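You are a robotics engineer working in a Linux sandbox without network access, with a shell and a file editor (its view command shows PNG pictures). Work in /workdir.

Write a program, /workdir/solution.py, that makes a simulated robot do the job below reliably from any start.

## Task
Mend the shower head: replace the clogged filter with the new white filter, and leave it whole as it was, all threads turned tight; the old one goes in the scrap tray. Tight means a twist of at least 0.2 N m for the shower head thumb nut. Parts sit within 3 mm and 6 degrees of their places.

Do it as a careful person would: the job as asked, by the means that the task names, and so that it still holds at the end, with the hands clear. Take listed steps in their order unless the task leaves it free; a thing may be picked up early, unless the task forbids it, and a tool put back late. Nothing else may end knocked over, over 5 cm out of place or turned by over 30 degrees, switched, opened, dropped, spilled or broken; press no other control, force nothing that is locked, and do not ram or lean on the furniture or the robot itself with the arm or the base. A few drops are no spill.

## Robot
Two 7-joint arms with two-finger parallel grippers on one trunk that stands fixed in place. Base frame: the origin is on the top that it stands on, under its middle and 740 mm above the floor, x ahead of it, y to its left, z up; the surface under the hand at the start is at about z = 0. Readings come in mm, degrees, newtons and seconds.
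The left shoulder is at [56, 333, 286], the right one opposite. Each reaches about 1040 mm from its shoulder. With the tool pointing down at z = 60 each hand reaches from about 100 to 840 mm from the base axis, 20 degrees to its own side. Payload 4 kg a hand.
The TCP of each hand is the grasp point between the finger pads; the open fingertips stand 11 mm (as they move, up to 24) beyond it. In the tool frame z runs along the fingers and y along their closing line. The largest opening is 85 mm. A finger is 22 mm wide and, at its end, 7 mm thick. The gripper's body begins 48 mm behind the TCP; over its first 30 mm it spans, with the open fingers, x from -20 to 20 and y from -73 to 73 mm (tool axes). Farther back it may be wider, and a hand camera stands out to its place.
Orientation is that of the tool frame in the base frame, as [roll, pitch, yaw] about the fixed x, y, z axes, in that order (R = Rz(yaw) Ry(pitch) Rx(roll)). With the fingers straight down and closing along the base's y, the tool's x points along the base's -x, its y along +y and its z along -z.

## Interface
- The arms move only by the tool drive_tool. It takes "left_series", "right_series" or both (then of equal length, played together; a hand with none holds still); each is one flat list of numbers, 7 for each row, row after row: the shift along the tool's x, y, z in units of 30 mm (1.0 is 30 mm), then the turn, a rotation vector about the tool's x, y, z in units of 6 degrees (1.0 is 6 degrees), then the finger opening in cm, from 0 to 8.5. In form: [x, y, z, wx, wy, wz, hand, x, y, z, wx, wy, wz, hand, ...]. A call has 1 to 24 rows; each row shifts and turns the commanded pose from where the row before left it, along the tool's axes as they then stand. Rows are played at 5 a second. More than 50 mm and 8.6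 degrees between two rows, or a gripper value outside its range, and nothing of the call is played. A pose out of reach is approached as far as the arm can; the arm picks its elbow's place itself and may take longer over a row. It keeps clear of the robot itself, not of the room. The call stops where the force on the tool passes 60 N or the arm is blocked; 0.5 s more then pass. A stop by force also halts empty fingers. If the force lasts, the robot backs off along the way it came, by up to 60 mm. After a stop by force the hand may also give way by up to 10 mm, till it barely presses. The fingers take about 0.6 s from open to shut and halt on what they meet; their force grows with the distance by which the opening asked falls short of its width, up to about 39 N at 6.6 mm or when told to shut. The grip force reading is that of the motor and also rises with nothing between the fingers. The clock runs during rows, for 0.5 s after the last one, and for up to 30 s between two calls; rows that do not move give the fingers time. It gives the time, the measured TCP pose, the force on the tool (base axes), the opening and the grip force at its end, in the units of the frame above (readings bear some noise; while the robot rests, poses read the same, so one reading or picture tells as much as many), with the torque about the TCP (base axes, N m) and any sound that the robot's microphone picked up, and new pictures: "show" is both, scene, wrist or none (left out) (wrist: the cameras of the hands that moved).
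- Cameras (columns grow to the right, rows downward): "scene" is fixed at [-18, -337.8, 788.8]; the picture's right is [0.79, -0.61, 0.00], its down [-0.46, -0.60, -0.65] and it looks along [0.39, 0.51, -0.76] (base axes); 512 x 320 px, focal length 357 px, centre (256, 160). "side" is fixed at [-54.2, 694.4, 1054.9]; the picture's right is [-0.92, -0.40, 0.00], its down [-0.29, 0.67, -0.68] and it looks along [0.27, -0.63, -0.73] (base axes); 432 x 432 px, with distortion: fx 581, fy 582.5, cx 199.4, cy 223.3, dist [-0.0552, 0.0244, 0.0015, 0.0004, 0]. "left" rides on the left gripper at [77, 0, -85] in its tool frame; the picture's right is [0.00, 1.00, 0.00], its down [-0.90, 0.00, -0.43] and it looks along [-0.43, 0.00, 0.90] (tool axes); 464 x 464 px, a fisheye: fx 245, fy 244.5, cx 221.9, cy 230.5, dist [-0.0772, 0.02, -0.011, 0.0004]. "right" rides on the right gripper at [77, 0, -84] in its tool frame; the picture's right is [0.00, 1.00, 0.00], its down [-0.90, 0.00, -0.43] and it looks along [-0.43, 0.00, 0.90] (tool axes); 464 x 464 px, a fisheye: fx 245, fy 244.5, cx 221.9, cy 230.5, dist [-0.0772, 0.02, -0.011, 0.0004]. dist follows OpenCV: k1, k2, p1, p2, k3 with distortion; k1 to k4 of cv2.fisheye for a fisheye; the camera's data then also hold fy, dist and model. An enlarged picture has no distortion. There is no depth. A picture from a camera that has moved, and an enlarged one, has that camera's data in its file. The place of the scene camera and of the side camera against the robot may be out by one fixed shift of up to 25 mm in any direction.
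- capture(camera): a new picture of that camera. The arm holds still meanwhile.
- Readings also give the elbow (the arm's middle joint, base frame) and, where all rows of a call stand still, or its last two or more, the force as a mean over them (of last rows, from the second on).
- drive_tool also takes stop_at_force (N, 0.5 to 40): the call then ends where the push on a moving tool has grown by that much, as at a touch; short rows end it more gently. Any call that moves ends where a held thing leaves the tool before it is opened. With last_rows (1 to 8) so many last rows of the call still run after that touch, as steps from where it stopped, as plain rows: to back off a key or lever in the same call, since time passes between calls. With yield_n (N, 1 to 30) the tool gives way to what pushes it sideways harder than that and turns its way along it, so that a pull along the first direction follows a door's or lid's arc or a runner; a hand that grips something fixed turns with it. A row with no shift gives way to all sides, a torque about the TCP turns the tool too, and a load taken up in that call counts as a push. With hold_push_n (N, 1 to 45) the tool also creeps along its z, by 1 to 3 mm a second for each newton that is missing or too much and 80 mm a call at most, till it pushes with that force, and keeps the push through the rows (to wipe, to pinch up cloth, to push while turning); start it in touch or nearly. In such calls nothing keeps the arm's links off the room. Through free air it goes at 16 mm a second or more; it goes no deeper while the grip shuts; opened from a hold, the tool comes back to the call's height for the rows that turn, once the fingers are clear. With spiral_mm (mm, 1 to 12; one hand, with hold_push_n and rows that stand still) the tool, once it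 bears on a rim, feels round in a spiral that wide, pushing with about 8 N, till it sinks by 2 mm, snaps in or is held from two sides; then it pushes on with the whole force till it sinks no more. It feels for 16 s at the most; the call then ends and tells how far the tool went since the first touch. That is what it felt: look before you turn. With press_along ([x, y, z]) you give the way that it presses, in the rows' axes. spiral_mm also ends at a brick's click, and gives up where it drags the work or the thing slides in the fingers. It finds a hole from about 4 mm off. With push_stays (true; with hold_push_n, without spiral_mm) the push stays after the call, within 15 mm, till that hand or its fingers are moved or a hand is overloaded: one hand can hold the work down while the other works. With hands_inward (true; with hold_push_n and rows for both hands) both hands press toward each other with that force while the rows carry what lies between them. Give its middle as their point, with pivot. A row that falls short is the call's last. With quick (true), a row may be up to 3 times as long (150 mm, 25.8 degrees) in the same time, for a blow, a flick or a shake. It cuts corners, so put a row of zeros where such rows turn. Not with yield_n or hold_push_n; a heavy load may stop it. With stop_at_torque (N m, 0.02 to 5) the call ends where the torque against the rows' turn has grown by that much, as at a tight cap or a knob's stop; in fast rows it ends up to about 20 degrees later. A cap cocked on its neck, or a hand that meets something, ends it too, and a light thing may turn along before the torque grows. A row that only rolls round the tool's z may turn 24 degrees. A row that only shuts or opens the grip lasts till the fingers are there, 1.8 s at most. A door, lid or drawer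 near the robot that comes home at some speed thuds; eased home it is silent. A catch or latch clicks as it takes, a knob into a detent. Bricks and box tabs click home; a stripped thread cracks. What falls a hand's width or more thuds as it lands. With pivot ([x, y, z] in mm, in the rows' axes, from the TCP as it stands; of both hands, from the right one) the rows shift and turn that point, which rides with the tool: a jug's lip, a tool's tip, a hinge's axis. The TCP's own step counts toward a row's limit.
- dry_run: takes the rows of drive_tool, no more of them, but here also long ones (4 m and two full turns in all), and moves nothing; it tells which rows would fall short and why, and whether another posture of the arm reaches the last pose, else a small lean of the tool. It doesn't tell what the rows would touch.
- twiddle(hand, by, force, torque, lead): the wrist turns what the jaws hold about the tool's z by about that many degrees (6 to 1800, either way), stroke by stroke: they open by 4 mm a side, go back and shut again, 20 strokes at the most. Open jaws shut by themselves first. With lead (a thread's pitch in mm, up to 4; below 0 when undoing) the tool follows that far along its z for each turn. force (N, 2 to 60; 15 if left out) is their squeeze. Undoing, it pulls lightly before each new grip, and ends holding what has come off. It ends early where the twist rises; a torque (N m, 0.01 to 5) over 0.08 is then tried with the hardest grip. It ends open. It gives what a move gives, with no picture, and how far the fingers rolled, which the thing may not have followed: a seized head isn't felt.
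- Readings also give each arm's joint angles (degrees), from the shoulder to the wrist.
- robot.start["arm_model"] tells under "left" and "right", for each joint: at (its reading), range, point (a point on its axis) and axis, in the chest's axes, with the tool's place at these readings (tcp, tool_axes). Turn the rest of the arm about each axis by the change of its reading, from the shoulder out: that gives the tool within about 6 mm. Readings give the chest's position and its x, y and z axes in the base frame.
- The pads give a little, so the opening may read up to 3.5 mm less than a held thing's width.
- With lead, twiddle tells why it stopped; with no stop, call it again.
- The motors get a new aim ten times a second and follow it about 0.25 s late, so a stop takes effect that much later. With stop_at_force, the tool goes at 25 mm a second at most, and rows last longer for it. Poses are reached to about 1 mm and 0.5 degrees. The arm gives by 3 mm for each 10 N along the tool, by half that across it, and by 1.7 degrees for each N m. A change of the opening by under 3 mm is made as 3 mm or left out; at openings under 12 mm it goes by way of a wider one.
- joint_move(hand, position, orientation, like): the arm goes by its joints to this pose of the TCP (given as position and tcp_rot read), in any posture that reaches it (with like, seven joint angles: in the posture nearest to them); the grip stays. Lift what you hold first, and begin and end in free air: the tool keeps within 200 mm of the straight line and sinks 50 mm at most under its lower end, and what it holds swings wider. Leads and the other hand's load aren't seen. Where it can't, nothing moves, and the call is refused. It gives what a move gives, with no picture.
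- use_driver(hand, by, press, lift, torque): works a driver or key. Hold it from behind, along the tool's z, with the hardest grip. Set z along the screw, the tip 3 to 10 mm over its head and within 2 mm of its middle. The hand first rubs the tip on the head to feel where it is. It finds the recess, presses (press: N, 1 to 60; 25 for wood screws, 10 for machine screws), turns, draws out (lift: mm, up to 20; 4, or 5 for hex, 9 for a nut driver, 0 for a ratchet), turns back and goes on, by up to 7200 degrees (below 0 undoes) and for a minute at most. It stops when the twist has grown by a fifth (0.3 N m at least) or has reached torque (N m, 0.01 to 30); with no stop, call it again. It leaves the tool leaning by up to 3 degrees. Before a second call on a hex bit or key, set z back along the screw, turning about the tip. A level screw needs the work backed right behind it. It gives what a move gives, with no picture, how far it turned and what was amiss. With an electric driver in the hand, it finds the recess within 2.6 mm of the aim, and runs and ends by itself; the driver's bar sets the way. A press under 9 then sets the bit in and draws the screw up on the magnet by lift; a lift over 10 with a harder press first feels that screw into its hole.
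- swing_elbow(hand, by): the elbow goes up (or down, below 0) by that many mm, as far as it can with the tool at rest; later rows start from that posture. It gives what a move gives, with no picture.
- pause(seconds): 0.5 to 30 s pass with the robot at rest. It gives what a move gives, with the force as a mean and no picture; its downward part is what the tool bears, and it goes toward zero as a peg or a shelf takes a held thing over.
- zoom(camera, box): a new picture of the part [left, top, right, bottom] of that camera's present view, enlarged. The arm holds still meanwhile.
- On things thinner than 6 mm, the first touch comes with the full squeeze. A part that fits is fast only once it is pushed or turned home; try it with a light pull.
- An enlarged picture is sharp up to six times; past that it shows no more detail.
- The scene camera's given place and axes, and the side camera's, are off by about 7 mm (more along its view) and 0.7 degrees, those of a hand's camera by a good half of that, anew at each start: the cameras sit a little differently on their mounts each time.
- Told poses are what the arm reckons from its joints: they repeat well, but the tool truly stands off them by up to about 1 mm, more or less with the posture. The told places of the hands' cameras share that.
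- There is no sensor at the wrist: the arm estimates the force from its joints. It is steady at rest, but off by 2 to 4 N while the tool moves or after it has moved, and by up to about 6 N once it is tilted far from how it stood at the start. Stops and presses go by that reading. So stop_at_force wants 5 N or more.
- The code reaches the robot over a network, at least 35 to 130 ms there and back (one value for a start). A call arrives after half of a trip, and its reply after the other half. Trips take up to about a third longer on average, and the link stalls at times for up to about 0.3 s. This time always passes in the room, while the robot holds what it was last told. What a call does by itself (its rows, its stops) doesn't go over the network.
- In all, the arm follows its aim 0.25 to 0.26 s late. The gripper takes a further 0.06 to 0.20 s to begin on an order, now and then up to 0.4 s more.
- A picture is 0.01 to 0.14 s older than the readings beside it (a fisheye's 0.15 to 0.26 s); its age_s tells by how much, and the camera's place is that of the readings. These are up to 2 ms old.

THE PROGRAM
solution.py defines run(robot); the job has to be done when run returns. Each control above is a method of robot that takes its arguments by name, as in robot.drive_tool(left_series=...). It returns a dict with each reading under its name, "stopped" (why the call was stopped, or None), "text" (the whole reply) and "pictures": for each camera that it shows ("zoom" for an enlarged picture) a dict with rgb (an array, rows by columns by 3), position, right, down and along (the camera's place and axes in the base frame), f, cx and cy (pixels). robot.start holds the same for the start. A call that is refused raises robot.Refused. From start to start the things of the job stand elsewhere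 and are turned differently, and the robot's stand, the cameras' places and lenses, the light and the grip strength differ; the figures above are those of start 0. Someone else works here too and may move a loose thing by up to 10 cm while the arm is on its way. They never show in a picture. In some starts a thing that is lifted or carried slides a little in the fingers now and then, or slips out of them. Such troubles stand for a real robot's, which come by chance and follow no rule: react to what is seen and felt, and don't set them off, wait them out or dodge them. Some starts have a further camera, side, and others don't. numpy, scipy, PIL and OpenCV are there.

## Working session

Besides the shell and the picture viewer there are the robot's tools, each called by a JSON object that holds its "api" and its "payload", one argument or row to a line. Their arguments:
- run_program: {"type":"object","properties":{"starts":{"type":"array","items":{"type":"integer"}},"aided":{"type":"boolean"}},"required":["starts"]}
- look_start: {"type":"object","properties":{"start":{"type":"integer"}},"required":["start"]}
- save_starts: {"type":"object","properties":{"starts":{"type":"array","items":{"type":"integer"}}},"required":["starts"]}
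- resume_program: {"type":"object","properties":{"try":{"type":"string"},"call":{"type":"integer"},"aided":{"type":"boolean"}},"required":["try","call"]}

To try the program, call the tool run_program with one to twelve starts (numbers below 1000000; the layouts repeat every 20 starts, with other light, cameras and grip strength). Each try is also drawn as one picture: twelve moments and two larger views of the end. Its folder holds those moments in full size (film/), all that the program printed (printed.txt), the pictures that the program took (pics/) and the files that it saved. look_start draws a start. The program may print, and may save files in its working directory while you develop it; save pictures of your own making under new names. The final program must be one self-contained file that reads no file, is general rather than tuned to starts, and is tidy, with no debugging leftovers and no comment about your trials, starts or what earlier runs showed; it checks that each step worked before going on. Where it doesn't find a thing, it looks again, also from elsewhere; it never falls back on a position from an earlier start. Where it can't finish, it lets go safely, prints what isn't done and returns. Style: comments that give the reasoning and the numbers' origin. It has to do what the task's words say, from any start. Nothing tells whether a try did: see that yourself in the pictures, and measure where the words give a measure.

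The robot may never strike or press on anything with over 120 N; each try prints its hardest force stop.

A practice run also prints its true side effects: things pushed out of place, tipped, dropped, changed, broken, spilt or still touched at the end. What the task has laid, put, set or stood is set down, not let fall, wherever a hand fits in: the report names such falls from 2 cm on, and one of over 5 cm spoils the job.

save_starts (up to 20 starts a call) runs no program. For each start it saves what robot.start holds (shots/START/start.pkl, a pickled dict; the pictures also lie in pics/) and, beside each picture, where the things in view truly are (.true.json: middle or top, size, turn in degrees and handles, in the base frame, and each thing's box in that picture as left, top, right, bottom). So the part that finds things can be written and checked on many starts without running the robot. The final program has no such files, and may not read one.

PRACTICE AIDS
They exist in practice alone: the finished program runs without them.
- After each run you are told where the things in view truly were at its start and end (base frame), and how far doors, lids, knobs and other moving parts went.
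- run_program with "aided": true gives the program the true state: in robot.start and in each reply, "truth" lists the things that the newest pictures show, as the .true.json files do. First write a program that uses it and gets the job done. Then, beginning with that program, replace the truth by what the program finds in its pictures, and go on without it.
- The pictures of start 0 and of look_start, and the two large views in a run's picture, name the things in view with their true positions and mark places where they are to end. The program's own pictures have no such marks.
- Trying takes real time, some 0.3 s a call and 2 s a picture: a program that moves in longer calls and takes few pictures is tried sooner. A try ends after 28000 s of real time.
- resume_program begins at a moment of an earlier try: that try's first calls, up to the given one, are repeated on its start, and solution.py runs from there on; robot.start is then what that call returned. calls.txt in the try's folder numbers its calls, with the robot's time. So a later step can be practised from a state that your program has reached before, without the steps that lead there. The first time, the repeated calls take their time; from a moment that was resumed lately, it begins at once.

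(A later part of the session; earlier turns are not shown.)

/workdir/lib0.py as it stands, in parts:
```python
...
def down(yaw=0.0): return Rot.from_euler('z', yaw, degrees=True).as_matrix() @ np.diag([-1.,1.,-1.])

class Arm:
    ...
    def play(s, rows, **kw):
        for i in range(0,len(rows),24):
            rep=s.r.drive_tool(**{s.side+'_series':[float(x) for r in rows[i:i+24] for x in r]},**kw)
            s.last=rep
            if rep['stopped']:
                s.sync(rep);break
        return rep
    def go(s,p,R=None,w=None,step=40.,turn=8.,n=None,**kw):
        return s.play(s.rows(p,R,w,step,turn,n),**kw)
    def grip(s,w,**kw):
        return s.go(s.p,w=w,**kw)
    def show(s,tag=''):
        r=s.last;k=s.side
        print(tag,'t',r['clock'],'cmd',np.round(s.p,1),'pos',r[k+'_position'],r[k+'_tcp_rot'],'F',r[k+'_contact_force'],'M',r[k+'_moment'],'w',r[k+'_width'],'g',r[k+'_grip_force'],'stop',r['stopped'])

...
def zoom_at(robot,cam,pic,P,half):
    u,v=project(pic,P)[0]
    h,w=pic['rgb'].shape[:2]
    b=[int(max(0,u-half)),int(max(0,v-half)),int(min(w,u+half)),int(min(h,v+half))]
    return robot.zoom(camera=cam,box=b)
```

View /workdir/pics/a.png

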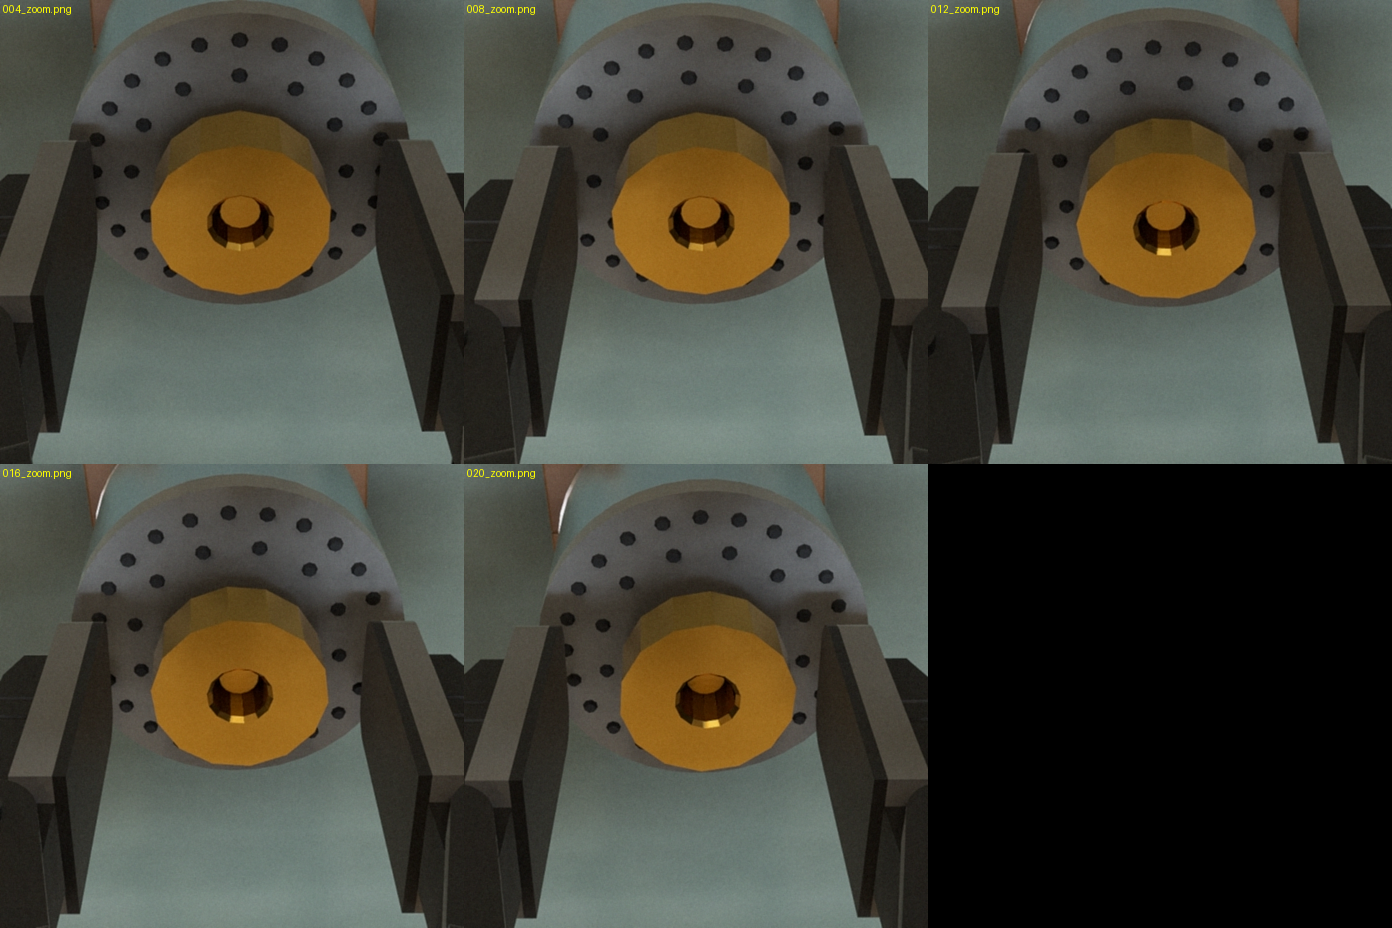

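```bash
cd /workdir; cat >> lib0.py <<'EOF'
def truth(rep,only=None):
    for t in rep.get('truth',[]):
        if 'centre' in t and not any(k in t['name'] for k in('leaflet','board','tray')) and (only is None or any(k in t['name'] for k in only)): print('    ',t['name'],t['centre'],t['size'],t['yaw'],t['tilt'],t['foot_top_z'])
def extra(rep):
    print('   ', [l for l in rep['text'].split('\n') if not l.startswith(('left_','right_','chest','clock'))])
def roll_rows(A,deg,dz=0.,w=None,per=24.):
    # deg about base z (ccw from above), dz up
    n=int(np.ceil(abs(deg)/per-1e-9)); w=A.w if w is None else w
    A.R=A.R@Rot.from_euler('z',-deg,degrees=True).as_matrix(); A.p=A.p-A.R[:,2]*dz; A.w=w
    return [[0,0,-dz/n/30,0,0,-deg/n/6,w/10]]*n
EOF
cat > t3.py <<'EOF'
def run(robot):
    T={t['name']:t for t in robot.start['truth']}
    A=Arm(robot,'right'); L=Arm(robot,'left')
    c=np.array(T['shower head thumb nut']['centre'])
    L.go([380,520,330]);L.show('L')
    A.go([c[0],c[1],220],down(0),w=40);A.show()
    rep=A.go([c[0],c[1],127.5],step=15,show='wrist');A.show();truth(rep)
    A.play(roll_rows(A,-210));A.show('back');print(A.last['right_joint angles'])
    A.grip(20);A.show('shut')
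    A.play(roll_rows(A,30,per=3));A.show('break');extra(A.last)
    rep=A.play(roll_rows(A,210,0.6),show='wrist');A.show('turn');print(A.last['right_joint angles']);truth(rep,['nut','body'])
    for i in range(14):
        A.grip(36)
        A.play(roll_rows(A,-240));A.show('back')
        A.grip(22);A.show('shut')
        try:
            rep=A.play(roll_rows(A,240,0.7),show='wrist');A.show('turn');truth(rep,['nut','body']);extra(rep)
        except robot.Refused as e:
            print(e);return
        if i%2:zoom_at(robot,'right',rep['pictures']['right'],A.p-[0,0,20],60)
EOF
cat lib0.py t3.py > solution.py
```

```text
(no output)
```

{"api": "run_program", "payload": {
  "starts": [4],
  "aided": true
}}

```text
start 4: the program ran to its end; ended at 161 s after 70 calls; force stops 0; side effects: sh nut is still touched; picture: runs/004_start4/film.png
truly, at the start (base frame, mm): white filter middle [468.0, -30.0, 15.0], turned 45.0 degrees; spray face middle [330.0, 160.0, 81.0], turned -90.0 degrees; shower head thumb nut middle [330.0, 160.0, 108.0], turned -90.0 degrees; scrap tray top [310.0, -120.0, 13.0], turned -90.0 degrees; shower head leaflet middle [644.0, 193.0, 133.0], turned -89.0 degrees; scrap tray middle [310.0, -120.0, 20.0], turned -90.0 degrees; shower head body middle [330.0, 160.0, 61.0], turned -90.0 degrees; shower head parts board middle [360.0, 160.0, 13.0], turned -90.0 degrees
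truly, at the end (base frame, mm): white filter middle [468.0, -30.0, 15.0], turned 45.0 degrees; spray face middle [330.0, 160.0, 81.0], turned -88.0 degrees; shower head thumb nut middle [330.0, 160.0, 117.0], turned -99.0 degrees; scrap tray top [310.0, -120.0, 13.0], turned -90.0 degrees; shower head body middle [330.0, 160.0, 61.0], turned -88.0 degrees; shower head parts board middle [360.0, 160.0, 13.0], turned -90.0 degrees; scrap tray middle [310.0, -120.0, 20.0], turned -90.0 degrees; shower head leaflet middle [644.0, 193.0, 133.0], turned -89.0 degrees
0.02] w 26.7 g 29.8 stop None
turn t 130.4 cmd [330.  160.  135.8] pos [330.3, 159.6, 138.4] [179.9, -0.1, -149.8] F [1.2, 0.5, -0.8] M [-0.26, 0.04, 0.14] w 26.7 g 29.7 stop None
     shower head thumb nut [330.0, 160.0, 116.0] [27.0, 27.0, 14.0] -98.0 0 [109.0, 123.0]
     shower head body [330.0, 160.0, 61.0] [56.0, 56.0, 103.0] -88.0 0 [9.0, 112.0]
    ["right joints allow a turn about the tool's z of: [360.0, -70.0]"]
back t 135.4 cmd [330.  160.  135.8] pos [329.8, 160.1, 139.2] [-179.7, 0.1, -30.3] F [0.6, -0.4, 0.8] M [0.14, -0.12, 0.08] w 35.6 g 0.0 stop None
shut t 136.4 cmd [330.  160.  135.8] pos [329.9, 160.0, 138.7] [-179.7, 0.1, -30.2] F [0.9, -0.5, 0.7] M [0.14, -0.11, 0.1] w 24.8 g 17.4 stop None
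turn t 140.2 cmd [330.  160.  136.5] pos [330.3, 159.8, 140.2] [180.0, 0.0, -149.9] F [1.5, 0.0, 0.1] M [-0.01, 0.21, -0.2] w 24.8 g 16.7 stop None
     shower head thumb nut [330.0, 160.0, 117.0] [27.0, 27.0, 14.0] 143.0 0 [110.0, 124.0]
     shower head body [330.0, 160.0, 61.0] [56.0, 56.0, 103.0] -88.0 0 [9.0, 112.0]
    ["right joints allow a turn about the tool's z of: [360.0, -70.0]"]
back t 145.2 cmd [330.  160.  136.5] pos [329.7, 159.7, 139.5] [-179.9, 0.1, -30.1] F [0.0, -0.2, 1.0] M [0.07, -0.14, 0.11] w 36.3 g 0.2 stop None
shut t 146.4 cmd [330.  160.  136.5] pos [330.1, 159.6, 140.3] [-179.9, 0.1, -30.0] F [0.4, -0.2, 0.5] M [0.07, -0.1, 0.05] w 26.7 g 29.6 stop None
turn t 150.5 cmd [330.  160.  137.2] pos [330.2, 159.5, 141.1] [179.9, 0.0, -150.0] F [0.9, 1.5, 0.0] M [-0.04, 0.2, 0.01] w 26.7 g 29.4 stop None
     shower head thumb nut [330.0, 160.0, 117.0] [27.0, 27.0, 14.0] 23.0 1 [110.0, 124.0]
     shower head body [330.0, 160.0, 61.0] [56.0, 56.0, 103.0] -88.0 0 [9.0, 112.0]
    ["right joints allow a turn about the tool's z of: [360.0, -70.0]"]
back t 155.4 cmd [330.  160.  137.2] pos [329.8, 160.0, 141.1] [-179.7, 0.0, -30.4] F [1.2, -0.3, -0.1] M [0.12, -0.11, 0.01] w 35.6 g 0.1 stop None
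shut t 156.6 cmd [330.  160.  137.2] pos [329.8, 159.9, 140.8] [-179.7, 0.0, -29.9] F [1.4, 0.4, 0.1] M [0.07, -0.06, 0.01] w 26.7 g 29.5 stop None
turn t 160.5 cmd [330.  160.  137.9] pos [330.6, 160.0, 142.3] [-180.0, 0.1, -150.1] F [0.1, 0.5, 0.4] M [-0.08, -0.13, 0.0] w 26.7 g 29.1 stop None
     shower head thumb nut [330.0, 160.0, 117.0] [27.0, 27.0, 14.0] -99.0 0 [110.0, 124.0]
     shower head body [330.0, 160.0, 61.0] [56.0, 56.0, 103.0] -88.0 0 [9.0, 112.0]
    ["right joints allow a turn about the tool's z of: [360.0, -70.0]"]
```

```bash
cd /workdir; cat runs/004_start4/printed.txt
```

```text
L t 1.8 cmd [380. 520. 330.] pos [380.0, 520.5, 329.7] [-179.9, 0.2, 180.0] F [2.1, -2.0, -0.1] M [0.3, 0.06, 0.05] w 85.2 g 0.1 stop None
 t 4.3 cmd [330. 160. 220.] pos [329.4, 160.6, 219.5] [-180.0, -0.1, 179.9] F [0.1, -0.7, 0.5] M [0.16, -0.14, 0.09] w 39.7 g 0.1 stop None
 t 6.3 cmd [330.  160.  127.5] pos [330.4, 160.0, 126.7] [179.9, -0.1, 179.9] F [0.1, 0.0, 0.7] M [-0.11, -0.07, 0.16] w 39.7 g 0.0 stop None
     white filter [468.0, -30.0, 15.0] [40.0, 38.0, 12.0] 45.0 0 [9.0, 21.0]
     spray face [330.0, 160.0, 81.0] [56.0, 55.0, 40.0] -90.0 0 [61.0, 101.0]
     shower head thumb nut [330.0, 160.0, 108.0] [27.0, 27.0, 14.0] -90.0 0 [101.0, 115.0]
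     shower head body [330.0, 160.0, 61.0] [56.0, 56.0, 103.0] -90.0 0 [9.0, 112.0]
back t 9.9 cmd [330.  160.  127.5] pos [329.4, 160.1, 127.7] [-179.7, 0.1, -30.1] F [1.0, -0.5, 0.6] M [-0.05, 0.01, 0.1] w 39.7 g 0.0 stop None
[92.0, 56.1, 65.1, 78.8, -51.0, 76.3, -55.7]
shut t 11.4 cmd [330.  160.  127.5] pos [330.2, 159.5, 127.4] [-179.8, 0.1, -30.0] F [1.2, -0.1, 0.5] M [-0.05, 0.08, 0.2] w 26.0 g 43.8 stop None
break t 14.0 cmd [330.  160.  127.5] pos [330.1, 159.6, 127.4] [-180.0, 0.0, 0.1] F [0.6, 0.0, 0.0] M [-0.02, -0.02, 0.1] w 24.8 g 27.4 stop None
    ["right joints allow a turn about the tool's z of: [160.0, -270.0]"]
turn t 17.5 cmd [330.  160.  128.1] pos [330.5, 160.1, 127.9] [-180.0, 0.0, -150.1] F [0.9, 0.7, 0.6] M [-0.09, 0.01, -0.08] w 24.8 g 27.5 stop None
[35.0, 55.3, -55.5, 75.5, 45.5, 72.1, 117.9]
     shower head thumb nut [330.0, 160.0, 109.0] [27.0, 27.0, 14.0] 143.0 0 [102.0, 116.0]
     shower head body [330.0, 160.0, 61.0] [56.0, 56.0, 103.0] -87.0 0 [9.0, 112.0]
back t 22.4 cmd [330.  160.  128.1] pos [329.9, 160.5, 128.2] [-179.8, 0.0, -30.2] F [0.9, 0.1, 0.5] M [-0.01, -0.03, -0.18] w 36.0 g 0.3 stop None
shut t 23.6 cmd [330.  160.  128.1] pos [330.2, 160.2, 127.8] [-179.8, 0.0, -30.1] F [1.3, 0.1, 0.7] M [-0.06, 0.01, -0.04] w 26.7 g 28.9 stop None
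turn t 27.5 cmd [330.  160.  128.8] pos [330.5, 159.6, 128.7] [-179.9, 0.1, -149.8] F [1.6, 0.9, -2.3] M [-0.32, 0.14, 0.04] w 26.4 g 28.5 stop None
     shower head thumb nut [330.0, 160.0, 110.0] [27.0, 27.0, 14.0] 21.0 0 [103.0, 117.0]
     shower head body [330.0, 160.0, 61.0] [56.0, 56.0, 103.0] -87.0 0 [9.0, 112.0]
    ["right joints allow a turn about the tool's z of: [360.0, -70.0]"]
back t 32.5 cmd [330.  160.  128.8] pos [329.6, 159.8, 128.9] [-179.9, 0.1, -30.2] F [1.7, 0.5, 0.8] M [-0.05, 0.19, 0.17] w 36.3 g 0.0 stop None
shut t 34.1 cmd [330.  160.  128.8] pos [330.1, 160.2, 128.9] [-179.9, 0.1, -30.1] F [0.7, -0.1, 0.5] M [0.05, 0.0, 0.08] w 26.7 g 27.4 stop None
turn t 38.0 cmd [330.  160.  129.5] pos [330.3, 159.9, 129.6] [179.9, 0.0, -149.9] F [0.8, 0.0, -0.1] M [-0.13, 0.17, 0.07] w 26.7 g 26.9 stop None
     shower head thumb nut [330.0, 160.0, 110.0] [27.0, 27.0, 14.0] -99.0 0 [103.0, 118.0]
     shower head body [330.0, 160.0, 61.0] [56.0, 56.0, 103.0] -87.0 0 [9.0, 112.0]
    ["right joints allow a turn about the tool's z of: [360.0, -70.0]"]
back t 43.0 cmd [330.  160.  129.5] pos [330.2, 160.6, 130.9] [-179.9, 0.0, -30.2] F [-0.2, 0.3, -0.7] M [-0.07, -0.24, 0.04] w 36.0 g 0.1 stop None
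shut t 44.2 cmd [330.  160.  129.5] pos [330.0, 160.5, 130.4] [-179.9, 0.0, -30.2] F [0.7, 0.9, -0.1] M [-0.04, -0.06, 0.02] w 25.1 g 16.9 stop None
turn t 48.0 cmd [330.  160.  130.2] pos [330.4, 159.7, 131.1] [179.9, 0.1, -150.0] F [1.1, -0.6, -0.3] M [-0.16, 0.13, 0.14] w 25.1 g 16.6 stop None
     shower head thumb nut [330.0, 160.0, 111.0] [27.0, 27.0, 14.0] 141.0 0 [104.0, 118.0]
     shower head body [330.0, 160.0, 61.0] [56.0, 56.0, 103.0] -87.0 0 [9.0, 112.0]
    ["right joints allow a turn about the tool's z of: [360.0, -70.0]"]
back t 53.3 cmd [330.  160.  130.2] pos [330.1, 160.1, 130.9] [-179.8, 0.0, -30.0] F [1.4, 0.4, 1.1] M [-0.25, -0.12, 0.01] w 36.3 g 0.1 stop None
shut t 55.2 cmd [330.  160.  130.2] pos [330.3, 159.7, 130.7] [-179.8, 0.0, -30.0] F [2.0, 0.4, 1.3] M [-0.22, -0.06, 0.0] w 26.7 g 29.8 stop None
turn t 59.1 cmd [330.  160.  130.9] pos [330.5, 159.5, 132.3] [-180.0, 0.1, -150.1] F [0.6, -0.4, -0.6] M [-0.1, 0.01, 0.03] w 26.4 g 28.7 stop None
     shower head thumb nut [330.0, 160.0, 113.0] [27.0, 27.0, 14.0] 19.0 0 [106.0, 120.0]
     shower head body [330.0, 160.0, 61.0] [56.0, 56.0, 103.0] -87.0 0 [10.0, 113.0]
    ["right joints allow a turn about the tool's z of: [360.0, -70.0]"]
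back t 64.8 cmd [330.  160.  130.9] pos [329.8, 160.1, 132.3] [-180.0, 0.1, -30.2] F [0.0, 0.1, 0.0] M [-0.01, -0.19, 0.21] w 36.3 g 0.0 stop None
shut t 66.5 cmd [330.  160.  130.9] pos [329.9, 159.9, 132.1] [-180.0, 0.1, -30.1] F [-0.3, 0.1, 0.2] M [0.0, -0.19, 0.22] w 26.7 g 27.6 stop None
turn t 70.5 cmd [330.  160.  131.6] pos [330.4, 159.5, 132.7] [180.0, 0.2, -150.2] F [0.1, -1.0, 0.0] M [0.08, 0.02, -0.01] w 26.7 g 27.0 stop None
     shower head thumb nut [330.0, 160.0, 113.0] [27.0, 27.0, 14.0] -102.0 0 [106.0, 120.0]
     shower head body [330.0, 160.0, 61.0] [56.0, 56.0, 103.0] -87.0 0 [9.0, 112.0]
    ["right joints allow a turn about the tool's z of: [360.0, -70.0]"]
back t 75.3 cmd [330.  160.  131.6] pos [329.6, 160.3, 133.5] [-179.9, -0.1, -30.4] F [0.9, 0.3, 0.8] M [-0.1, -0.07, 0.1] w 36.0 g 0.1 stop None
shut t 76.3 cmd [330.  160.  131.6] pos [330.3, 159.7, 132.7] [-180.0, -0.1, -30.2] F [0.4, 0.3, 1.3] M [-0.16, 0.0, 0.17] w 24.8 g 19.8 stop None
turn t 80.3 cmd [330.  160.  132.3] pos [330.5, 159.7, 133.6] [-179.9, -0.1, -150.0] F [0.4, 0.3, 0.0] M [-0.06, 0.13, 0.13] w 24.8 g 19.4 stop None
     shower head thumb nut [330.0, 160.0, 114.0] [27.0, 27.0, 14.0] 142.0 0 [107.0, 121.0]
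     shower head body [330.0, 160.0, 61.0] [56.0, 56.0, 103.0] -87.0 0 [9.0, 112.0]
    ["right joints allow a turn about the tool's z of: [360.0, -70.0]"]
back t 85.5 cmd [330.  160.  132.3] pos [330.3, 159.7, 134.0] [-179.8, 0.0, -30.1] F [1.7, 0.1, 0.3] M [-0.16, 0.25, -0.11] w 36.3 g 0.0 stop None
shut t 86.7 cmd [330.  160.  132.3] pos [330.0, 159.8, 134.0] [-179.7, 0.0, -30.1] F [1.7, 0.2, 0.3] M [-0.13, 0.22, -0.11] w 26.7 g 29.0 stop None
turn t 90.5 cmd [330. 160. 133.] pos [330.2, 159.8, 134.6] [-179.9, 0.3, -150.1] F [0.8, -0.3, 0.5] M [0.12, 0.0, -0.18] w 26.7 g 28.5 stop None
     shower head thumb nut [330.0, 160.0, 115.0] [27.0, 27.0, 14.0] 21.0 0 [108.0, 122.0]
     shower head body [330.0, 160.0, 61.0] [56.0, 56.0, 103.0] -87.0 0 [9.0, 112.0]
    ["right joints allow a turn about the tool's z of: [360.0, -70.0]"]
back t 95.4 cmd [330. 160. 133.] pos [329.5, 160.0, 135.2] [-179.9, 0.1, -30.0] F [1.0, 0.3, 1.2] M [-0.09, 0.08, 0.04] w 36.9 g 0.0 stop None
shut t 96.4 cmd [330. 160. 133.] pos [329.6, 159.9, 134.8] [-179.9, 0.0, -29.9] F [0.3, 0.1, 1.5] M [-0.01, -0.13, 0.05] w 26.7 g 29.8 stop None
turn t 100.2 cmd [330.  160.  133.7] pos [330.3, 160.0, 135.6] [180.0, 0.0, -149.8] F [0.5, 0.0, 0.8] M [0.01, -0.06, -0.03] w 26.7 g 29.9 stop None
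     shower head thumb nut [330.0, 160.0, 115.0] [27.0, 27.0, 14.0] -98.0 0 [108.0, 123.0]
     shower head body [330.0, 160.0, 61.0] [56.0, 56.0, 103.0] -87.0 0 [9.0, 112.0]
    ["right joints allow a turn about the tool's z of: [360.0, -70.0]"]
back t 105.5 cmd [330.  160.  133.7] pos [330.0, 160.1, 136.0] [-179.8, 0.1, -30.1] F [1.3, -0.4, 0.5] M [-0.01, 0.13, 0.12] w 35.6 g 0.0 stop None
shut t 106.5 cmd [330.  160.  133.7] pos [330.2, 160.3, 135.8] [-179.7, 0.1, -30.2] F [1.2, -0.3, 0.6] M [0.03, 0.1, 0.18] w 25.1 g 17.7 stop None
turn t 110.4 cmd [330.  160.  134.4] pos [330.5, 159.9, 137.4] [179.9, 0.0, -149.9] F [0.7, -0.1, 0.2] M [-0.03, -0.04, 0.01] w 24.8 g 17.6 stop None
     shower head thumb nut [330.0, 160.0, 117.0] [27.0, 27.0, 14.0] 142.0 0 [110.0, 124.0]
     shower head body [330.0, 160.0, 61.0] [56.0, 56.0, 103.0] -87.0 0 [9.0, 112.0]
    ["right joints allow a turn about the tool's z of: [360.0, -70.0]"]
back t 115.2 cmd [330.  160.  134.4] pos [329.9, 159.8, 137.3] [-179.8, 0.1, -30.0] F [-0.2, 0.8, 1.2] M [-0.2, -0.2, 0.03] w 36.3 g 0.0 stop None
shut t 116.4 cmd [330.  160.  134.4] pos [329.7, 160.0, 136.7] [-179.9, 0.0, -29.9] F [-0.2, 0.1, 1.3] M [-0.17, -0.23, 0.08] w 26.7 g 29.3 stop None
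turn t 120.3 cmd [330.  160.  135.1] pos [330.4, 160.0, 137.8] [180.0, 0.1, -149.8] F [0.1, 0.5, 0.3] M [-0.23, -0.03, -0.02] w 26.7 g 30.0 stop None
     shower head thumb nut [330.0, 160.0, 116.0] [27.0, 27.0, 14.0] 22.0 0 [109.0, 124.0]
     shower head body [330.0, 160.0, 61.0] [56.0, 56.0, 103.0] -88.0 0 [9.0, 112.0]
    ["right joints allow a turn about the tool's z of: [360.0, -70.0]"]
back t 125.3 cmd [330.  160.  135.1] pos [329.2, 160.2, 138.3] [-179.9, 0.2, -30.3] F [0.0, 0.3, 1.3] M [-0.16, -0.01, 0.08] w 35.6 g 0.1 stop None
shut t 126.5 cmd [330.  160.  135.1] pos [330.0, 159.4, 138.0] [-179.9, 0.2, -30.2] F [0.0, 0.7, 0.5] M [-0.23, -0.02, -0.02] w 26.7 g 29.8 stop None
turn t 130.4 cmd [330.  160.  135.8] pos [330.3, 159.6, 138.4] [179.9, -0.1, -149.8] F [1.2, 0.5, -0.8] M [-0.26, 0.04, 0.14] w 26.7 g 29.7 stop None
     shower head thumb nut [330.0, 160.0, 116.0] [27.0, 27.0, 14.0] -98.0 0 [109.0, 123.0]
     shower head body [330.0, 160.0, 61.0] [56.0, 56.0, 103.0] -88.0 0 [9.0, 112.0]
    ["right joints allow a turn about the tool's z of: [360.0, -70.0]"]
back t 135.4 cmd [330.  160.  135.8] pos [329.8, 160.1, 139.2] [-179.7, 0.1, -30.3] F [0.6, -0.4, 0.8] M [0.14, -0.12, 0.08] w 35.6 g 0.0 stop None
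shut t 136.4 cmd [330.  160.  135.8] pos [329.9, 160.0, 138.7] [-179.7, 0.1, -30.2] F [0.9, -0.5, 0.7] M [0.14, -0.11, 0.1] w 24.8 g 17.4 stop None
turn t 140.2 cmd [330.  160.  136.5] pos [330.3, 159.8, 140.2] [180.0, 0.0, -149.9] F [1.5, 0.0, 0.1] M [-0.01, 0.21, -0.2] w 24.8 g 16.7 stop None
     shower head thumb nut [330.0, 160.0, 117.0] [27.0, 27.0, 14.0] 143.0 0 [110.0, 124.0]
     shower head body [330.0, 160.0, 61.0] [56.0, 56.0, 103.0] -88.0 0 [9.0, 112.0]
    ["right joints allow a turn about the tool's z of: [360.0, -70.0]"]
back t 145.2 cmd [330.  160.  136.5] pos [329.7, 159.7, 139.5] [-179.9, 0.1, -30.1] F [0.0, -0.2, 1.0] M [0.07, -0.14, 0.11] w 36.3 g 0.2 stop None
shut t 146.4 cmd [330.  160.  136.5] pos [330.1, 159.6, 140.3] [-179.9, 0.1, -30.0] F [0.4, -0.2, 0.5] M [0.07, -0.1, 0.05] w 26.7 g 29.6 stop None
turn t 150.5 cmd [330.  160.  137.2] pos [330.2, 159.5, 141.1] [179.9, 0.0, -150.0] F [0.9, 1.5, 0.0] M [-0.04, 0.2, 0.01] w 26.7 g 29.4 stop None
     shower head thumb nut [330.0, 160.0, 117.0] [27.0, 27.0, 14.0] 23.0 1 [110.0, 124.0]
     shower head body [330.0, 160.0, 61.0] [56.0, 56.0, 103.0] -88.0 0 [9.0, 112.0]
    ["right joints allow a turn about the tool's z of: [360.0, -70.0]"]
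back t 155.4 cmd [330.  160.  137.2] pos [329.8, 160.0, 141.1] [-179.7, 0.0, -30.4] F [1.2, -0.3, -0.1] M [0.12, -0.11, 0.01] w 35.6 g 0.1 stop None
shut t 156.6 cmd [330.  160.  137.2] pos [329.8, 159.9, 140.8] [-179.7, 0.0, -29.9] F [1.4, 0.4, 0.1] M [0.07, -0.06, 0.01] w 26.7 g 29.5 stop None
turn t 160.5 cmd [330.  160.  137.9] pos [330.6, 160.0, 142.3] [-180.0, 0.1, -150.1] F [0.1, 0.5, 0.4] M [-0.08, -0.13, 0.0] w 26.7 g 29.1 stop None
     shower head thumb nut [330.0, 160.0, 117.0] [27.0, 27.0, 14.0] -99.0 0 [110.0, 124.0]
     shower head body [330.0, 160.0, 61.0] [56.0, 56.0, 103.0] -88.0 0 [9.0, 112.0]
    ["right joints allow a turn about the tool's z of: [360.0, -70.0]"]
```

```bash
cd /workdir; cat > lib1.py <<'EOF'
import numpy as np, cv2, pickle
from scipy.spatial.transform import Rotation as Rot

def rotm(rpy): return Rot.from_euler('xyz', rpy, degrees=True).as_matrix()
def down(phi): return Rot.from_euler('z', phi, degrees=True).as_matrix() @ np.diag([1.,-1.,-1.])
def tip(w): return 11+np.sqrt(57.5**2-(37-(85-w)/2)**2)-44

class Arm:
    def __init__(s, robot, side):
        s.r=robot; s.side=side; s.sync(robot.start)
        s.w=min(85.,robot.start[side+'_width'])
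    def sync(s, rep):
        s.last=rep
        s.p=np.array(rep[s.side+'_position'],float); s.R=rotm(rep[s.side+'_tcp_rot'])
    def rows(s, p=None, R=None, w=None, step=40., turn=8., n=None):
        R=s.R if R is None else R; w=s.w if w is None else w
        p=s.p if p is None else np.array(p,float)
        rv=Rot.from_matrix(s.R.T@R).as_rotvec(degrees=True)
        n=n or max(1,int(np.ceil(max(np.linalg.norm(p-s.p)/step,np.linalg.norm(rv)/turn))))
        out=[];dR=Rot.from_rotvec(rv/n,degrees=True).as_matrix();p0=s.p
        for i in range(n):
            q=np.round(p0+(p-p0)*(i+1)/n,1)
            out.append(list(s.R.T@(q-s.p)/30)+list(rv/n/6)+[w/10]); s.R=s.R@dR; s.p=q
        s.w=w
        return out
    def roll(s,deg,dz=0.,per=24.):
        n=int(np.ceil(abs(deg)/per-1e-9))
        zs=np.diff(np.round(np.linspace(0,dz,n+1),1))
        s.R=s.R@Rot.from_euler('z',-deg,degrees=True).as_matrix(); s.p=s.p+[0,0,zs.sum()]
        return [[0,0,-z/30,0,0,-deg/n/6,s.w/10] for z in zs]
    def play(s, rows, **kw):
        for i in range(0,len(rows),24):
            rep=s.r.drive_tool(**{s.side+'_series':[float(x) for r in rows[i:i+24] for x in r]},**kw)
            s.last=rep
            if rep['stopped']:
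                s.sync(rep);break
        return rep
    def go(s,p=None,R=None,w=None,step=40.,turn=8.,n=None,still=0,**kw):
        return s.play(s.rows(p,R,w,step,turn,n)+(s.rows(n=still) if still else []),**kw)
    def grip(s,w,**kw):
        return s.go(w=w,**kw)
    def show(s,tag=''):
        r=s.last;k=s.side
        e=Rot.from_matrix(s.R.T@rotm(r[k+'_tcp_rot'])).as_rotvec(degrees=True)
        print(tag,'t',r['clock'],'cmd',np.round(s.p,1),'err',np.round(r[k+'_position']-s.p,1),np.round(e,1),'F',r[k+'_contact_force'],'M',r[k+'_moment'],'w',r[k+'_width'],'g',r[k+'_grip_force'],'J',np.round(r[k+'_joint angles']).astype(int),r['stopped'] or '')

def project(pic,P):
    d=np.atleast_2d(P)-pic['position']
    x,y,z=d@pic['right'],d@pic['down'],d@pic['along']
    if pic.get('model')=='fisheye':
        r=np.hypot(x,y)+1e-12;t=np.arctan2(r,z);k=pic['dist']
        td=t*(1+k[0]*t**2+k[1]*t**4+k[2]*t**6+k[3]*t**8)
        a,b=x/r*td,y/r*td
    else: a,b=x/z,y/z
    return np.stack([pic['cx']+pic['f']*a,pic['cy']+pic.get('fy',pic['f'])*b],-1)

LOG=[]
def snap(A,P,radius,tag):
    base=A.r.start['pictures'][A.side] if 'pictures' in A.r.start and A.side in A.r.start['pictures'] else FISH
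    R=rotm(A.last[A.side+'_tcp_rot']);p=np.array(A.last[A.side+'_position'])
    pic=dict(base,position=p+R@[77,0,-84.5],right=R@[0,1,0],down=R@[-.902,0,-.432],along=R@[-.432,0,.902])
    u,v=project(pic,P)[0]; half=245*radius/np.linalg.norm(P-pic['position'])
    rep=A.r.zoom(camera=A.side,box=[int(u-half),int(v-half),int(u-half)+int(2*half),int(v-half)+int(2*half)])
    LOG.append(dict(tag=tag,pic=rep['pictures']['zoom'],p=p,R=R,w=A.last[A.side+'_width'],truth=rep.get('truth'),aim=np.array(P)))
    pickle.dump(LOG,open('log.pkl','wb'))
    return rep
FISH=dict(f=245.,fy=244.5,cx=221.9,cy=230.5,dist=[-0.0772,0.02,-0.011,0.0004],model='fisheye')
def truth(rep,only=None):
    for t in rep.get('truth',[]):
        if 'centre' in t and not any(k in t['name'] for k in('leaflet','board','tray')) and (only is None or any(k in t['name'] for k in only)): print('    ',t['name'],t['centre'],t['size'],t['yaw'],t['tilt'],t['foot_top_z'])
def extra(rep):
    print('   ', [l for l in rep['text'].split('\n') if not l.startswith(('left_','right_','chest','clock'))])
EOF
cat > t4.py <<'EOF'
def run(robot):
    T={t['name']:t for t in robot.start['truth']}
    B=Arm(robot,'right'); A=Arm(robot,'left')
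    c=np.array(T['shower head thumb nut']['centre']); top=c+[0,0,7]
    sh=np.array([60,-330,0]);d=B.p-sh;a=np.degrees(np.arctan2(d[1],d[0]))
    B.go([440,-400,350],Rot.from_euler('z',-10-a,degrees=True).as_matrix()@B.R);B.show('R')
    rep=robot.joint_move(hand='left',position=[c[0]+0,c[1]-60,330],orientation=[180,0,0]);A.sync(rep);A.show('jm');extra(rep)
    rep=robot.capture(camera='left'); LOG.append(dict(tag='survey',pic=rep['pictures']['left'],truth=rep.get('truth'))); print(rep['text'])
    for q in ([280,290,33],[330,390,33],[380,290,33],[250,330,33],[260,-170,33],[260,-270,33],[470,-200,33],[200,100,33],[200,0,33],[330,260,86],[280,160,86],[330,260,350],[280,160,380]):
        s=(A.p,A.R)
        rows=A.rows(q,down(0));A.p,A.R=s
        rep=robot.dry_run(left_series=[float(x) for r in rows for x in r]);print(q,rep['text'])
    A.go([c[0],c[1],240],down(0),w=60,still=2);A.show();snap(A,top,50,'cal')
    A.go([c[0],c[1],160],still=2);A.show();snap(A,top,42,'cal')
    A.go([c[0],c[1]+30,160],still=2);A.show();snap(A,top,42,'cal')
    A.go([c[0]-30,c[1],160],still=2);A.show();snap(A,top,42,'cal')
    A.go([c[0],c[1],160],still=2);A.show()
    for d in (90,-180,-90,180):
        A.play(A.roll(d)+A.rows(n=2));A.show('roll');extra(A.last);snap(A,top,42,'cal')
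    for i in range(3):
        A.go(n=3);A.show('still')
    for d in ([.3,0,0],[.3,0,0],[0,.3,0],[0,.3,0],[-.6,-.6,0]):
        A.go(A.p+d,still=2);A.show('small')
    rep=A.play(A.roll(-180),quick=True);A.show('quick')
    rep=A.play(A.roll(180));A.show('plain')
    for w in (40,0):
        A.grip(w);A.show('grip');snap(A,A.p-[0,0,15],45,'fingers')
EOF
cat lib1.py t4.py > solution.py
```

```text
(no output)
```

{"api": "run_program", "payload": {
  "starts": [19,5,18],
  "aided": true
}}

```text
start 19: the program ran to its end; ended at 48 s after 47 calls; force stops 0; side effects: none; picture: runs/005_start19/film.png
truly, at the start (base frame, mm): white filter middle [320.0, 68.0, 15.0], turned 65.0 degrees; spray face middle [330.0, 260.0, 81.0], turned -90.0 degrees; shower head thumb nut middle [330.0, 260.0, 108.0], turned -90.0 degrees; scrap tray top [310.0, -20.0, 13.0], turned -90.0 degrees; scrap tray middle [310.0, -20.0, 20.0], turned -90.0 degrees; shower head body middle [330.0, 260.0, 61.0], turned -90.0 degrees; shower head parts board middle [360.0, 260.0, 13.0], turned -90.0 degrees; shower head leaflet middle [637.0, 260.0, 133.0], turned -90.0 degrees
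truly, at the end (base frame, mm): white filter middle [320.0, 68.0, 15.0], turned 65.0 degrees; spray face middle [330.0, 260.0, 81.0], turned -90.0 degrees; shower head thumb nut middle [330.0, 260.0, 108.0], turned -90.0 degrees; scrap tray top [310.0, -20.0, 13.0], turned -90.0 degrees; shower head body middle [330.0, 260.0, 61.0], turned -90.0 degrees; shower head parts board middle [360.0, 260.0, 13.0], turned -90.0 degrees; shower head leaflet middle [637.0, 260.0, 133.0], turned -90.0 degrees; scrap tray middle [310.0, -20.0, 20.0], turned -90.0 degrees
[-0.5  0.4 -0.7] [ 0.2 -0.2 -0.2] F [-1.2, -0.8, 2.0] M [0.12, -0.26, -0.05] w 60.5 g 0.0 J [-44  50 -97 127  53  72 100] 
    ["left joints allow a turn about the tool's z of: [100.0, -340.0]", 'the right forearm leant on something, up to 9 N', 'stops so far: 1']
roll t 30.1 cmd [330. 260. 160.] err [-0.5  0.6 -0.4] [-0.1 -0.1 -0.3] F [-0.6, -1.4, 0.7] M [0.13, -0.11, 0.07] w 60.5 g 0.1 J [ 20   9   6 129  -2  42 -12] 
    ["left joints allow a turn about the tool's z of: [280.0, -170.0]", 'the right forearm leant on something, up to 7 N', 'stops so far: 1']
still t 31.5 cmd [330. 260. 160.] err [-0.5  0.6 -0.5] [-0.1 -0.1 -0.2] F [-0.5, -1.3, 0.8] M [0.12, -0.08, 0.06] w 60.5 g 0.0 J [ 20   9   6 129  -2  42 -12] 
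still t 32.7 cmd [330. 260. 160.] err [-0.5  0.6 -0.4] [-0.1 -0.1 -0.2] F [-0.6, -1.2, 0.7] M [0.11, -0.1, 0.08] w 60.5 g 0.1 J [ 20   9   6 129  -2  42 -12] 
still t 33.9 cmd [330. 260. 160.] err [-0.5  0.6 -0.5] [-0.1 -0.1 -0.2] F [-0.8, -1.2, 0.6] M [0.12, -0.12, 0.09] w 60.5 g 0.2 J [ 20   9   6 129  -2  42 -12] 
small t 35.1 cmd [330.3 260.  160. ] err [-0.8  0.6 -0.4] [-0.1 -0.1 -0.2] F [-0.7, -1.3, 0.9] M [0.12, -0.12, 0.06] w 60.5 g 0.0 J [ 20   9   6 129  -2  42 -12] 
small t 36.3 cmd [330.6 260.  160. ] err [-1.1  0.6 -0.4] [-0.1 -0.1 -0.2] F [-0.7, -1.1, 0.7] M [0.1, -0.11, 0.07] w 60.5 g 0.1 J [ 20   9   6 129  -2  42 -12] 
small t 37.5 cmd [330.6 260.3 160. ] err [-1.1  0.3 -0.5] [-0.1 -0.1 -0.2] F [-0.7, -1.2, 0.7] M [0.09, -0.12, 0.07] w 60.5 g 0.0 J [ 20   9   6 129  -2  42 -12] 
small t 38.7 cmd [330.6 260.6 160. ] err [-0.5  0.7 -0.5] [-0.1 -0.1 -0.2] F [-1.1, -1.6, 0.3] M [0.15, -0.11, 0.06] w 60.5 g 0.1 J [ 20   9   6 129  -2  42 -12] 
small t 39.9 cmd [330. 260. 160.] err [-0.5  0.3 -0.5] [-0.1 -0.1 -0.2] F [-1.0, -1.1, 0.4] M [0.09, -0.08, 0.06] w 60.5 g 0.1 J [ 20   9   6 129  -2  42 -12] 
quick t 42.8 cmd [330. 260. 160.] err [-0.5 -0.1 -0.5] [-0.1 -0.1 -0.1] F [-0.2, -0.1, 0.8] M [-0.01, 0.06, 0.06] w 60.5 g 0.1 J [-45  40 -89 127  47  62 109] 
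plain t 45.8 cmd [330. 260. 160.] err [-0.6 -0.4 -0.2] [-0.1 -0.2 -0.4] F [-1.3, -0.9, -0.3] M [0.04, -0.13, -0.02] w 60.5 g 0.0 J [ 18   9   4 128  -1  43 -13] 
grip t 47.0 cmd [330. 260. 160.] err [-0.4 -0.2 -0.2] [-0.1 -0.1 -0.2] F [-1.2, -0.9, -0.3] M [0.06, -0.14, -0.01] w 40.3 g 0.0 J [ 18   9   4 128  -1  43 -13] 
grip t 48.3 cmd [330. 260. 160.] err [-0.4 -0.2 -0.3] [-0.1 -0.1 -0.2] F [-1.4, -0.8, -0.3] M [0.04, -0.14, -0.02] w 0.0 g 32.4 J [ 18   9   4 128  -1  43 -13]

start 5: the program ran to its end; ended at 50 s after 47 calls; force stops 0; side effects: none; picture: runs/005_start5/film.png
truly, at the start (base frame, mm): white filter middle [343.0, -36.0, 15.0], turned -126.0 degrees; spray face middle [280.0, 160.0, 81.0], turned -90.0 degrees; shower head thumb nut middle [280.0, 160.0, 108.0], turned -90.0 degrees; scrap tray top [260.0, -120.0, 13.0], turned -90.0 degrees; scrap tray middle [260.0, -120.0, 20.0], turned -90.0 degrees; shower head body middle [280.0, 160.0, 61.0], turned -90.0 degrees; shower head leaflet middle [589.0, 123.0, 133.0], turned -90.0 degrees; shower head parts board middle [310.0, 160.0, 13.0], turned -90.0 degrees
truly, at the end (base frame, mm): white filter middle [343.0, -36.0, 15.0], turned -126.0 degrees; spray face middle [280.0, 160.0, 81.0], turned -90.0 degrees; shower head thumb nut middle [280.0, 160.0, 108.0], turned -90.0 degrees; scrap tray top [260.0, -120.0, 13.0], turned -90.0 degrees; shower head body middle [280.0, 160.0, 61.0], turned -90.0 degrees; shower head parts board middle [310.0, 160.0, 13.0], turned -90.0 degrees; shower head leaflet middle [589.0, 123.0, 133.0], turned -90.0 degrees; scrap tray middle [260.0, -120.0, 20.0], turned -90.0 degrees
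 0.1 J [  2  13 -42 127  13  44  38] 
    ["left joints allow a turn about the tool's z of: [220.0, -230.0]"]
roll t 28.1 cmd [280. 160. 160.] err [ 0.1 -0.7  0. ] [ 0.   0.2 -0.3] F [0.5, -0.2, 0.9] M [-0.02, 0.04, -0.05] w 60.4 g 0.0 J [-22  38 -87 127  44  60  89] 
    ["left joints allow a turn about the tool's z of: [130.0, -310.0]"]
roll t 31.6 cmd [280. 160. 160.] err [-0.4 -0.5 -0.2] [ 0.   0.1 -0.1] F [-0.2, -0.7, 0.0] M [-0.02, -0.1, 0.02] w 60.4 g 0.0 J [ 47   9  10 129  -2  42 -35] 
    ["left joints allow a turn about the tool's z of: [220.0, -150.0]"]
still t 32.8 cmd [280. 160. 160.] err [-0.4 -0.5 -0.2] [ 0.   0.  -0.1] F [-0.2, -0.7, 0.0] M [-0.03, -0.08, 0.0] w 60.4 g 0.1 J [ 47   9  10 129  -2  42 -35] 
still t 34.0 cmd [280. 160. 160.] err [-0.4 -0.5 -0.2] [ 0.   0.  -0.1] F [-0.3, -0.6, 0.0] M [-0.05, -0.09, 0.01] w 60.4 g 0.1 J [ 47   9  10 129  -2  42 -35] 
still t 35.1 cmd [280. 160. 160.] err [-0.3 -0.5 -0.2] [ 0.   0.  -0.1] F [-0.2, -0.6, 0.0] M [-0.05, -0.09, 0.03] w 60.4 g 0.0 J [ 47   9  10 129  -2  42 -35] 
small t 36.3 cmd [280.3 160.  160. ] err [-0.7 -0.5 -0.2] [ 0.   0.  -0.1] F [-0.1, -0.6, 0.0] M [-0.04, -0.09, 0.02] w 60.4 g 0.0 J [ 47   9  10 129  -2  42 -35] 
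small t 37.5 cmd [280.6 160.  160. ] err [-0.2  0.1 -0.3] [ 0.   0.  -0.1] F [-0.5, -0.8, 0.1] M [0.01, -0.12, -0.03] w 60.4 g 0.1 J [ 46   9  10 129  -2  42 -35] 
small t 38.6 cmd [280.6 160.3 160. ] err [-0.2 -0.2 -0.2] [ 0.   0.  -0.1] F [-0.5, -0.9, 0.0] M [0.03, -0.12, -0.02] w 60.4 g 0.2 J [ 46   9  10 129  -2  42 -35] 
small t 39.8 cmd [280.6 160.6 160. ] err [-0.2 -0.5 -0.3] [ 0.   0.  -0.1] F [-0.5, -0.9, 0.2] M [0.01, -0.1, 0.0] w 60.4 g 0.1 J [ 46   9  10 129  -2  42 -35] 
small t 41.0 cmd [280. 160. 160.] err [-0.5 -0.4 -0.5] [ 0.   0.1 -0.1] F [0.2, -0.8, 1.8] M [0.0, 0.01, -0.03] w 60.4 g 0.1 J [ 47   9  10 129  -2  42 -35] 
quick t 44.1 cmd [280. 160. 160.] err [-0.3 -0.4  0. ] [ 0.2 -0.  -0.1] F [0.4, -0.8, 1.1] M [0.04, -0.14, -0.09] w 60.4 g 0.0 J [-22  39 -89 127  46  61  87] 
plain t 47.1 cmd [280. 160. 160.] err [-0.7 -0.5 -0.5] [ 0.   0.2 -0.4] F [0.3, 0.1, 1.3] M [-0.14, 0.04, -0.12] w 60.4 g 0.1 J [ 47   9  10 129  -2  42 -36] 
grip t 48.2 cmd [280. 160. 160.] err [-0.7 -0.6 -0.5] [ 0.   0.2 -0.3] F [0.4, 0.0, 1.7] M [-0.12, 0.05, -0.12] w 40.4 g 0.2 J [ 46   9  10 129  -2  42 -36] 
grip t 49.5 cmd [280. 160. 160.] err [-0.7 -0.6 -0.5] [ 0.   0.2 -0.3] F [0.5, -0.1, 1.6] M [-0.1, 0.06, -0.12] w 0.0 g 30.9 J [ 46   9  10 129  -2  42 -36]

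start 18: the program ran to its end; ended at 50 s after 47 calls; force stops 0; side effects: none; picture: runs/005_start18/film.png
truly, at the start (base frame, mm): white filter middle [270.0, -72.0, 15.0], turned -13.0 degrees; spray face middle [280.0, 110.0, 81.0], turned -90.0 degrees; shower head thumb nut middle [280.0, 110.0, 108.0], turned -90.0 degrees; scrap tray top [260.0, -170.0, 13.0], turned -90.0 degrees; shower head body middle [280.0, 110.0, 61.0], turned -90.0 degrees; scrap tray middle [260.0, -170.0, 20.0], turned -90.0 degrees; shower head leaflet middle [587.0, 110.0, 133.0], turned -90.0 degrees; shower head parts board middle [310.0, 110.0, 13.0], turned -90.0 degrees
truly, at the end (base frame, mm): white filter middle [270.0, -72.0, 15.0], turned -13.0 degrees; spray face middle [280.0, 110.0, 81.0], turned -90.0 degrees; shower head thumb nut middle [280.0, 110.0, 108.0], turned -90.0 degrees; scrap tray top [260.0, -170.0, 13.0], turned -90.0 degrees; shower head body middle [280.0, 110.0, 61.0], turned -90.0 degrees; shower head parts board middle [310.0, 110.0, 13.0], turned -90.0 degrees; shower head leaflet middle [587.0, 110.0, 133.0], turned -90.0 degrees; scrap tray middle [260.0, -170.0, 20.0], turned -90.0 degrees
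 0.0 J [  2  21 -53 122  23  47  20] 
    ["left joints allow a turn about the tool's z of: [220.0, -220.0]"]
roll t 28.7 cmd [280. 110. 160.] err [ 0.9 -0.5 -0.3] [ 0.3 -0.  -0.3] F [0.1, 0.4, 0.2] M [-0.08, -0.1, 0.04] w 60.5 g 0.1 J [-10  50 -93 122  54  72  73] 
    ["left joints allow a turn about the tool's z of: [130.0, -310.0]"]
roll t 31.9 cmd [280. 110. 160.] err [ 0.2 -0.9  0.3] [-0.2  0.3 -0.2] F [-0.4, -0.1, 1.2] M [0.04, -0.07, 0.01] w 60.5 g 0.0 J [ 75  14  36 124 -12  44 -32] 
    ["left joints allow a turn about the tool's z of: [310.0, -220.0]"]
still t 33.2 cmd [280. 110. 160.] err [ 0.2 -0.9  0.3] [-0.2  0.3 -0.2] F [-0.4, 0.0, 1.2] M [0.03, -0.07, 0.02] w 60.5 g 0.1 J [ 75  14  36 124 -12  44 -32] 
still t 34.4 cmd [280. 110. 160.] err [ 0.3 -0.9  0.3] [-0.2  0.3 -0.2] F [-0.5, -0.1, 1.2] M [0.03, -0.09, 0.01] w 60.5 g 0.1 J [ 75  14  36 124 -12  44 -32] 
still t 35.5 cmd [280. 110. 160.] err [ 0.2 -0.9  0.3] [-0.2  0.3 -0.2] F [-0.5, -0.1, 1.1] M [0.04, -0.08, 0.02] w 60.5 g 0.0 J [ 75  14  36 124 -12  44 -32] 
small t 36.8 cmd [280.3 110.  160. ] err [ 0.7 -0.5  0.2] [-0.2  0.3 -0.2] F [-0.3, -0.6, 1.6] M [0.09, -0.1, 0.04] w 60.5 g 0.1 J [ 75  14  36 124 -12  44 -32] 
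small t 37.9 cmd [280.6 110.  160. ] err [ 0.2 -0.8  0.2] [-0.2  0.4 -0.2] F [-0.2, -0.6, 1.6] M [0.09, -0.09, 0.04] w 60.5 g 0.1 J [ 75  14  36 124 -12  44 -32] 
small t 39.1 cmd [280.6 110.3 160. ] err [ 0.2 -1.1  0.2] [-0.2  0.4 -0.2] F [-0.2, -0.6, 1.6] M [0.09, -0.09, 0.03] w 60.5 g 0.1 J [ 75  14  36 124 -12  44 -32] 
small t 40.3 cmd [280.6 110.6 160. ] err [ 0.9 -0.7  0.2] [-0.2  0.4 -0.2] F [0.3, 0.1, 0.8] M [-0.01, -0.04, 0.08] w 60.5 g 0.1 J [ 75  14  36 124 -12  44 -31] 
small t 41.4 cmd [280. 110. 160.] err [ 0.8 -0.8  0.2] [-0.2  0.4 -0.2] F [0.4, -0.2, 0.2] M [0.05, 0.0, 0.08] w 60.5 g 0.1 J [ 75  14  36 124 -12  44 -32] 
quick t 44.4 cmd [280. 110. 160.] err [ 0.8 -1.4  0.4] [ 0.4 -0.1 -0.2] F [0.6, 0.2, 1.5] M [-0.18, 0.1, -0.06] w 60.5 g 0.1 J [-10  50 -93 122  54  72  73] 
plain t 47.3 cmd [280. 110. 160.] err [ 0.2 -1.2  0. ] [-0.3  0.2 -0.4] F [-0.6, -1.0, 0.1] M [-0.01, -0.01, -0.13] w 60.5 g 0.0 J [ 75  14  36 124 -12  44 -32] 
grip t 48.3 cmd [280. 110. 160.] err [ 0.5 -0.9  0. ] [-0.3  0.2 -0.4] F [-0.7, -0.7, -0.6] M [-0.08, -0.02, -0.17] w 40.4 g 0.0 J [ 74  14  36 124 -12  44 -32] 
grip t 49.5 cmd [280. 110. 160.] err [ 0.5 -0.9  0. ] [-0.3  0.2 -0.4] F [-0.7, -0.6, -0.5] M [-0.08, -0.02, -0.17] w 0.0 g 35.0 J [ 74  14  36 124 -12  44 -32]
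```

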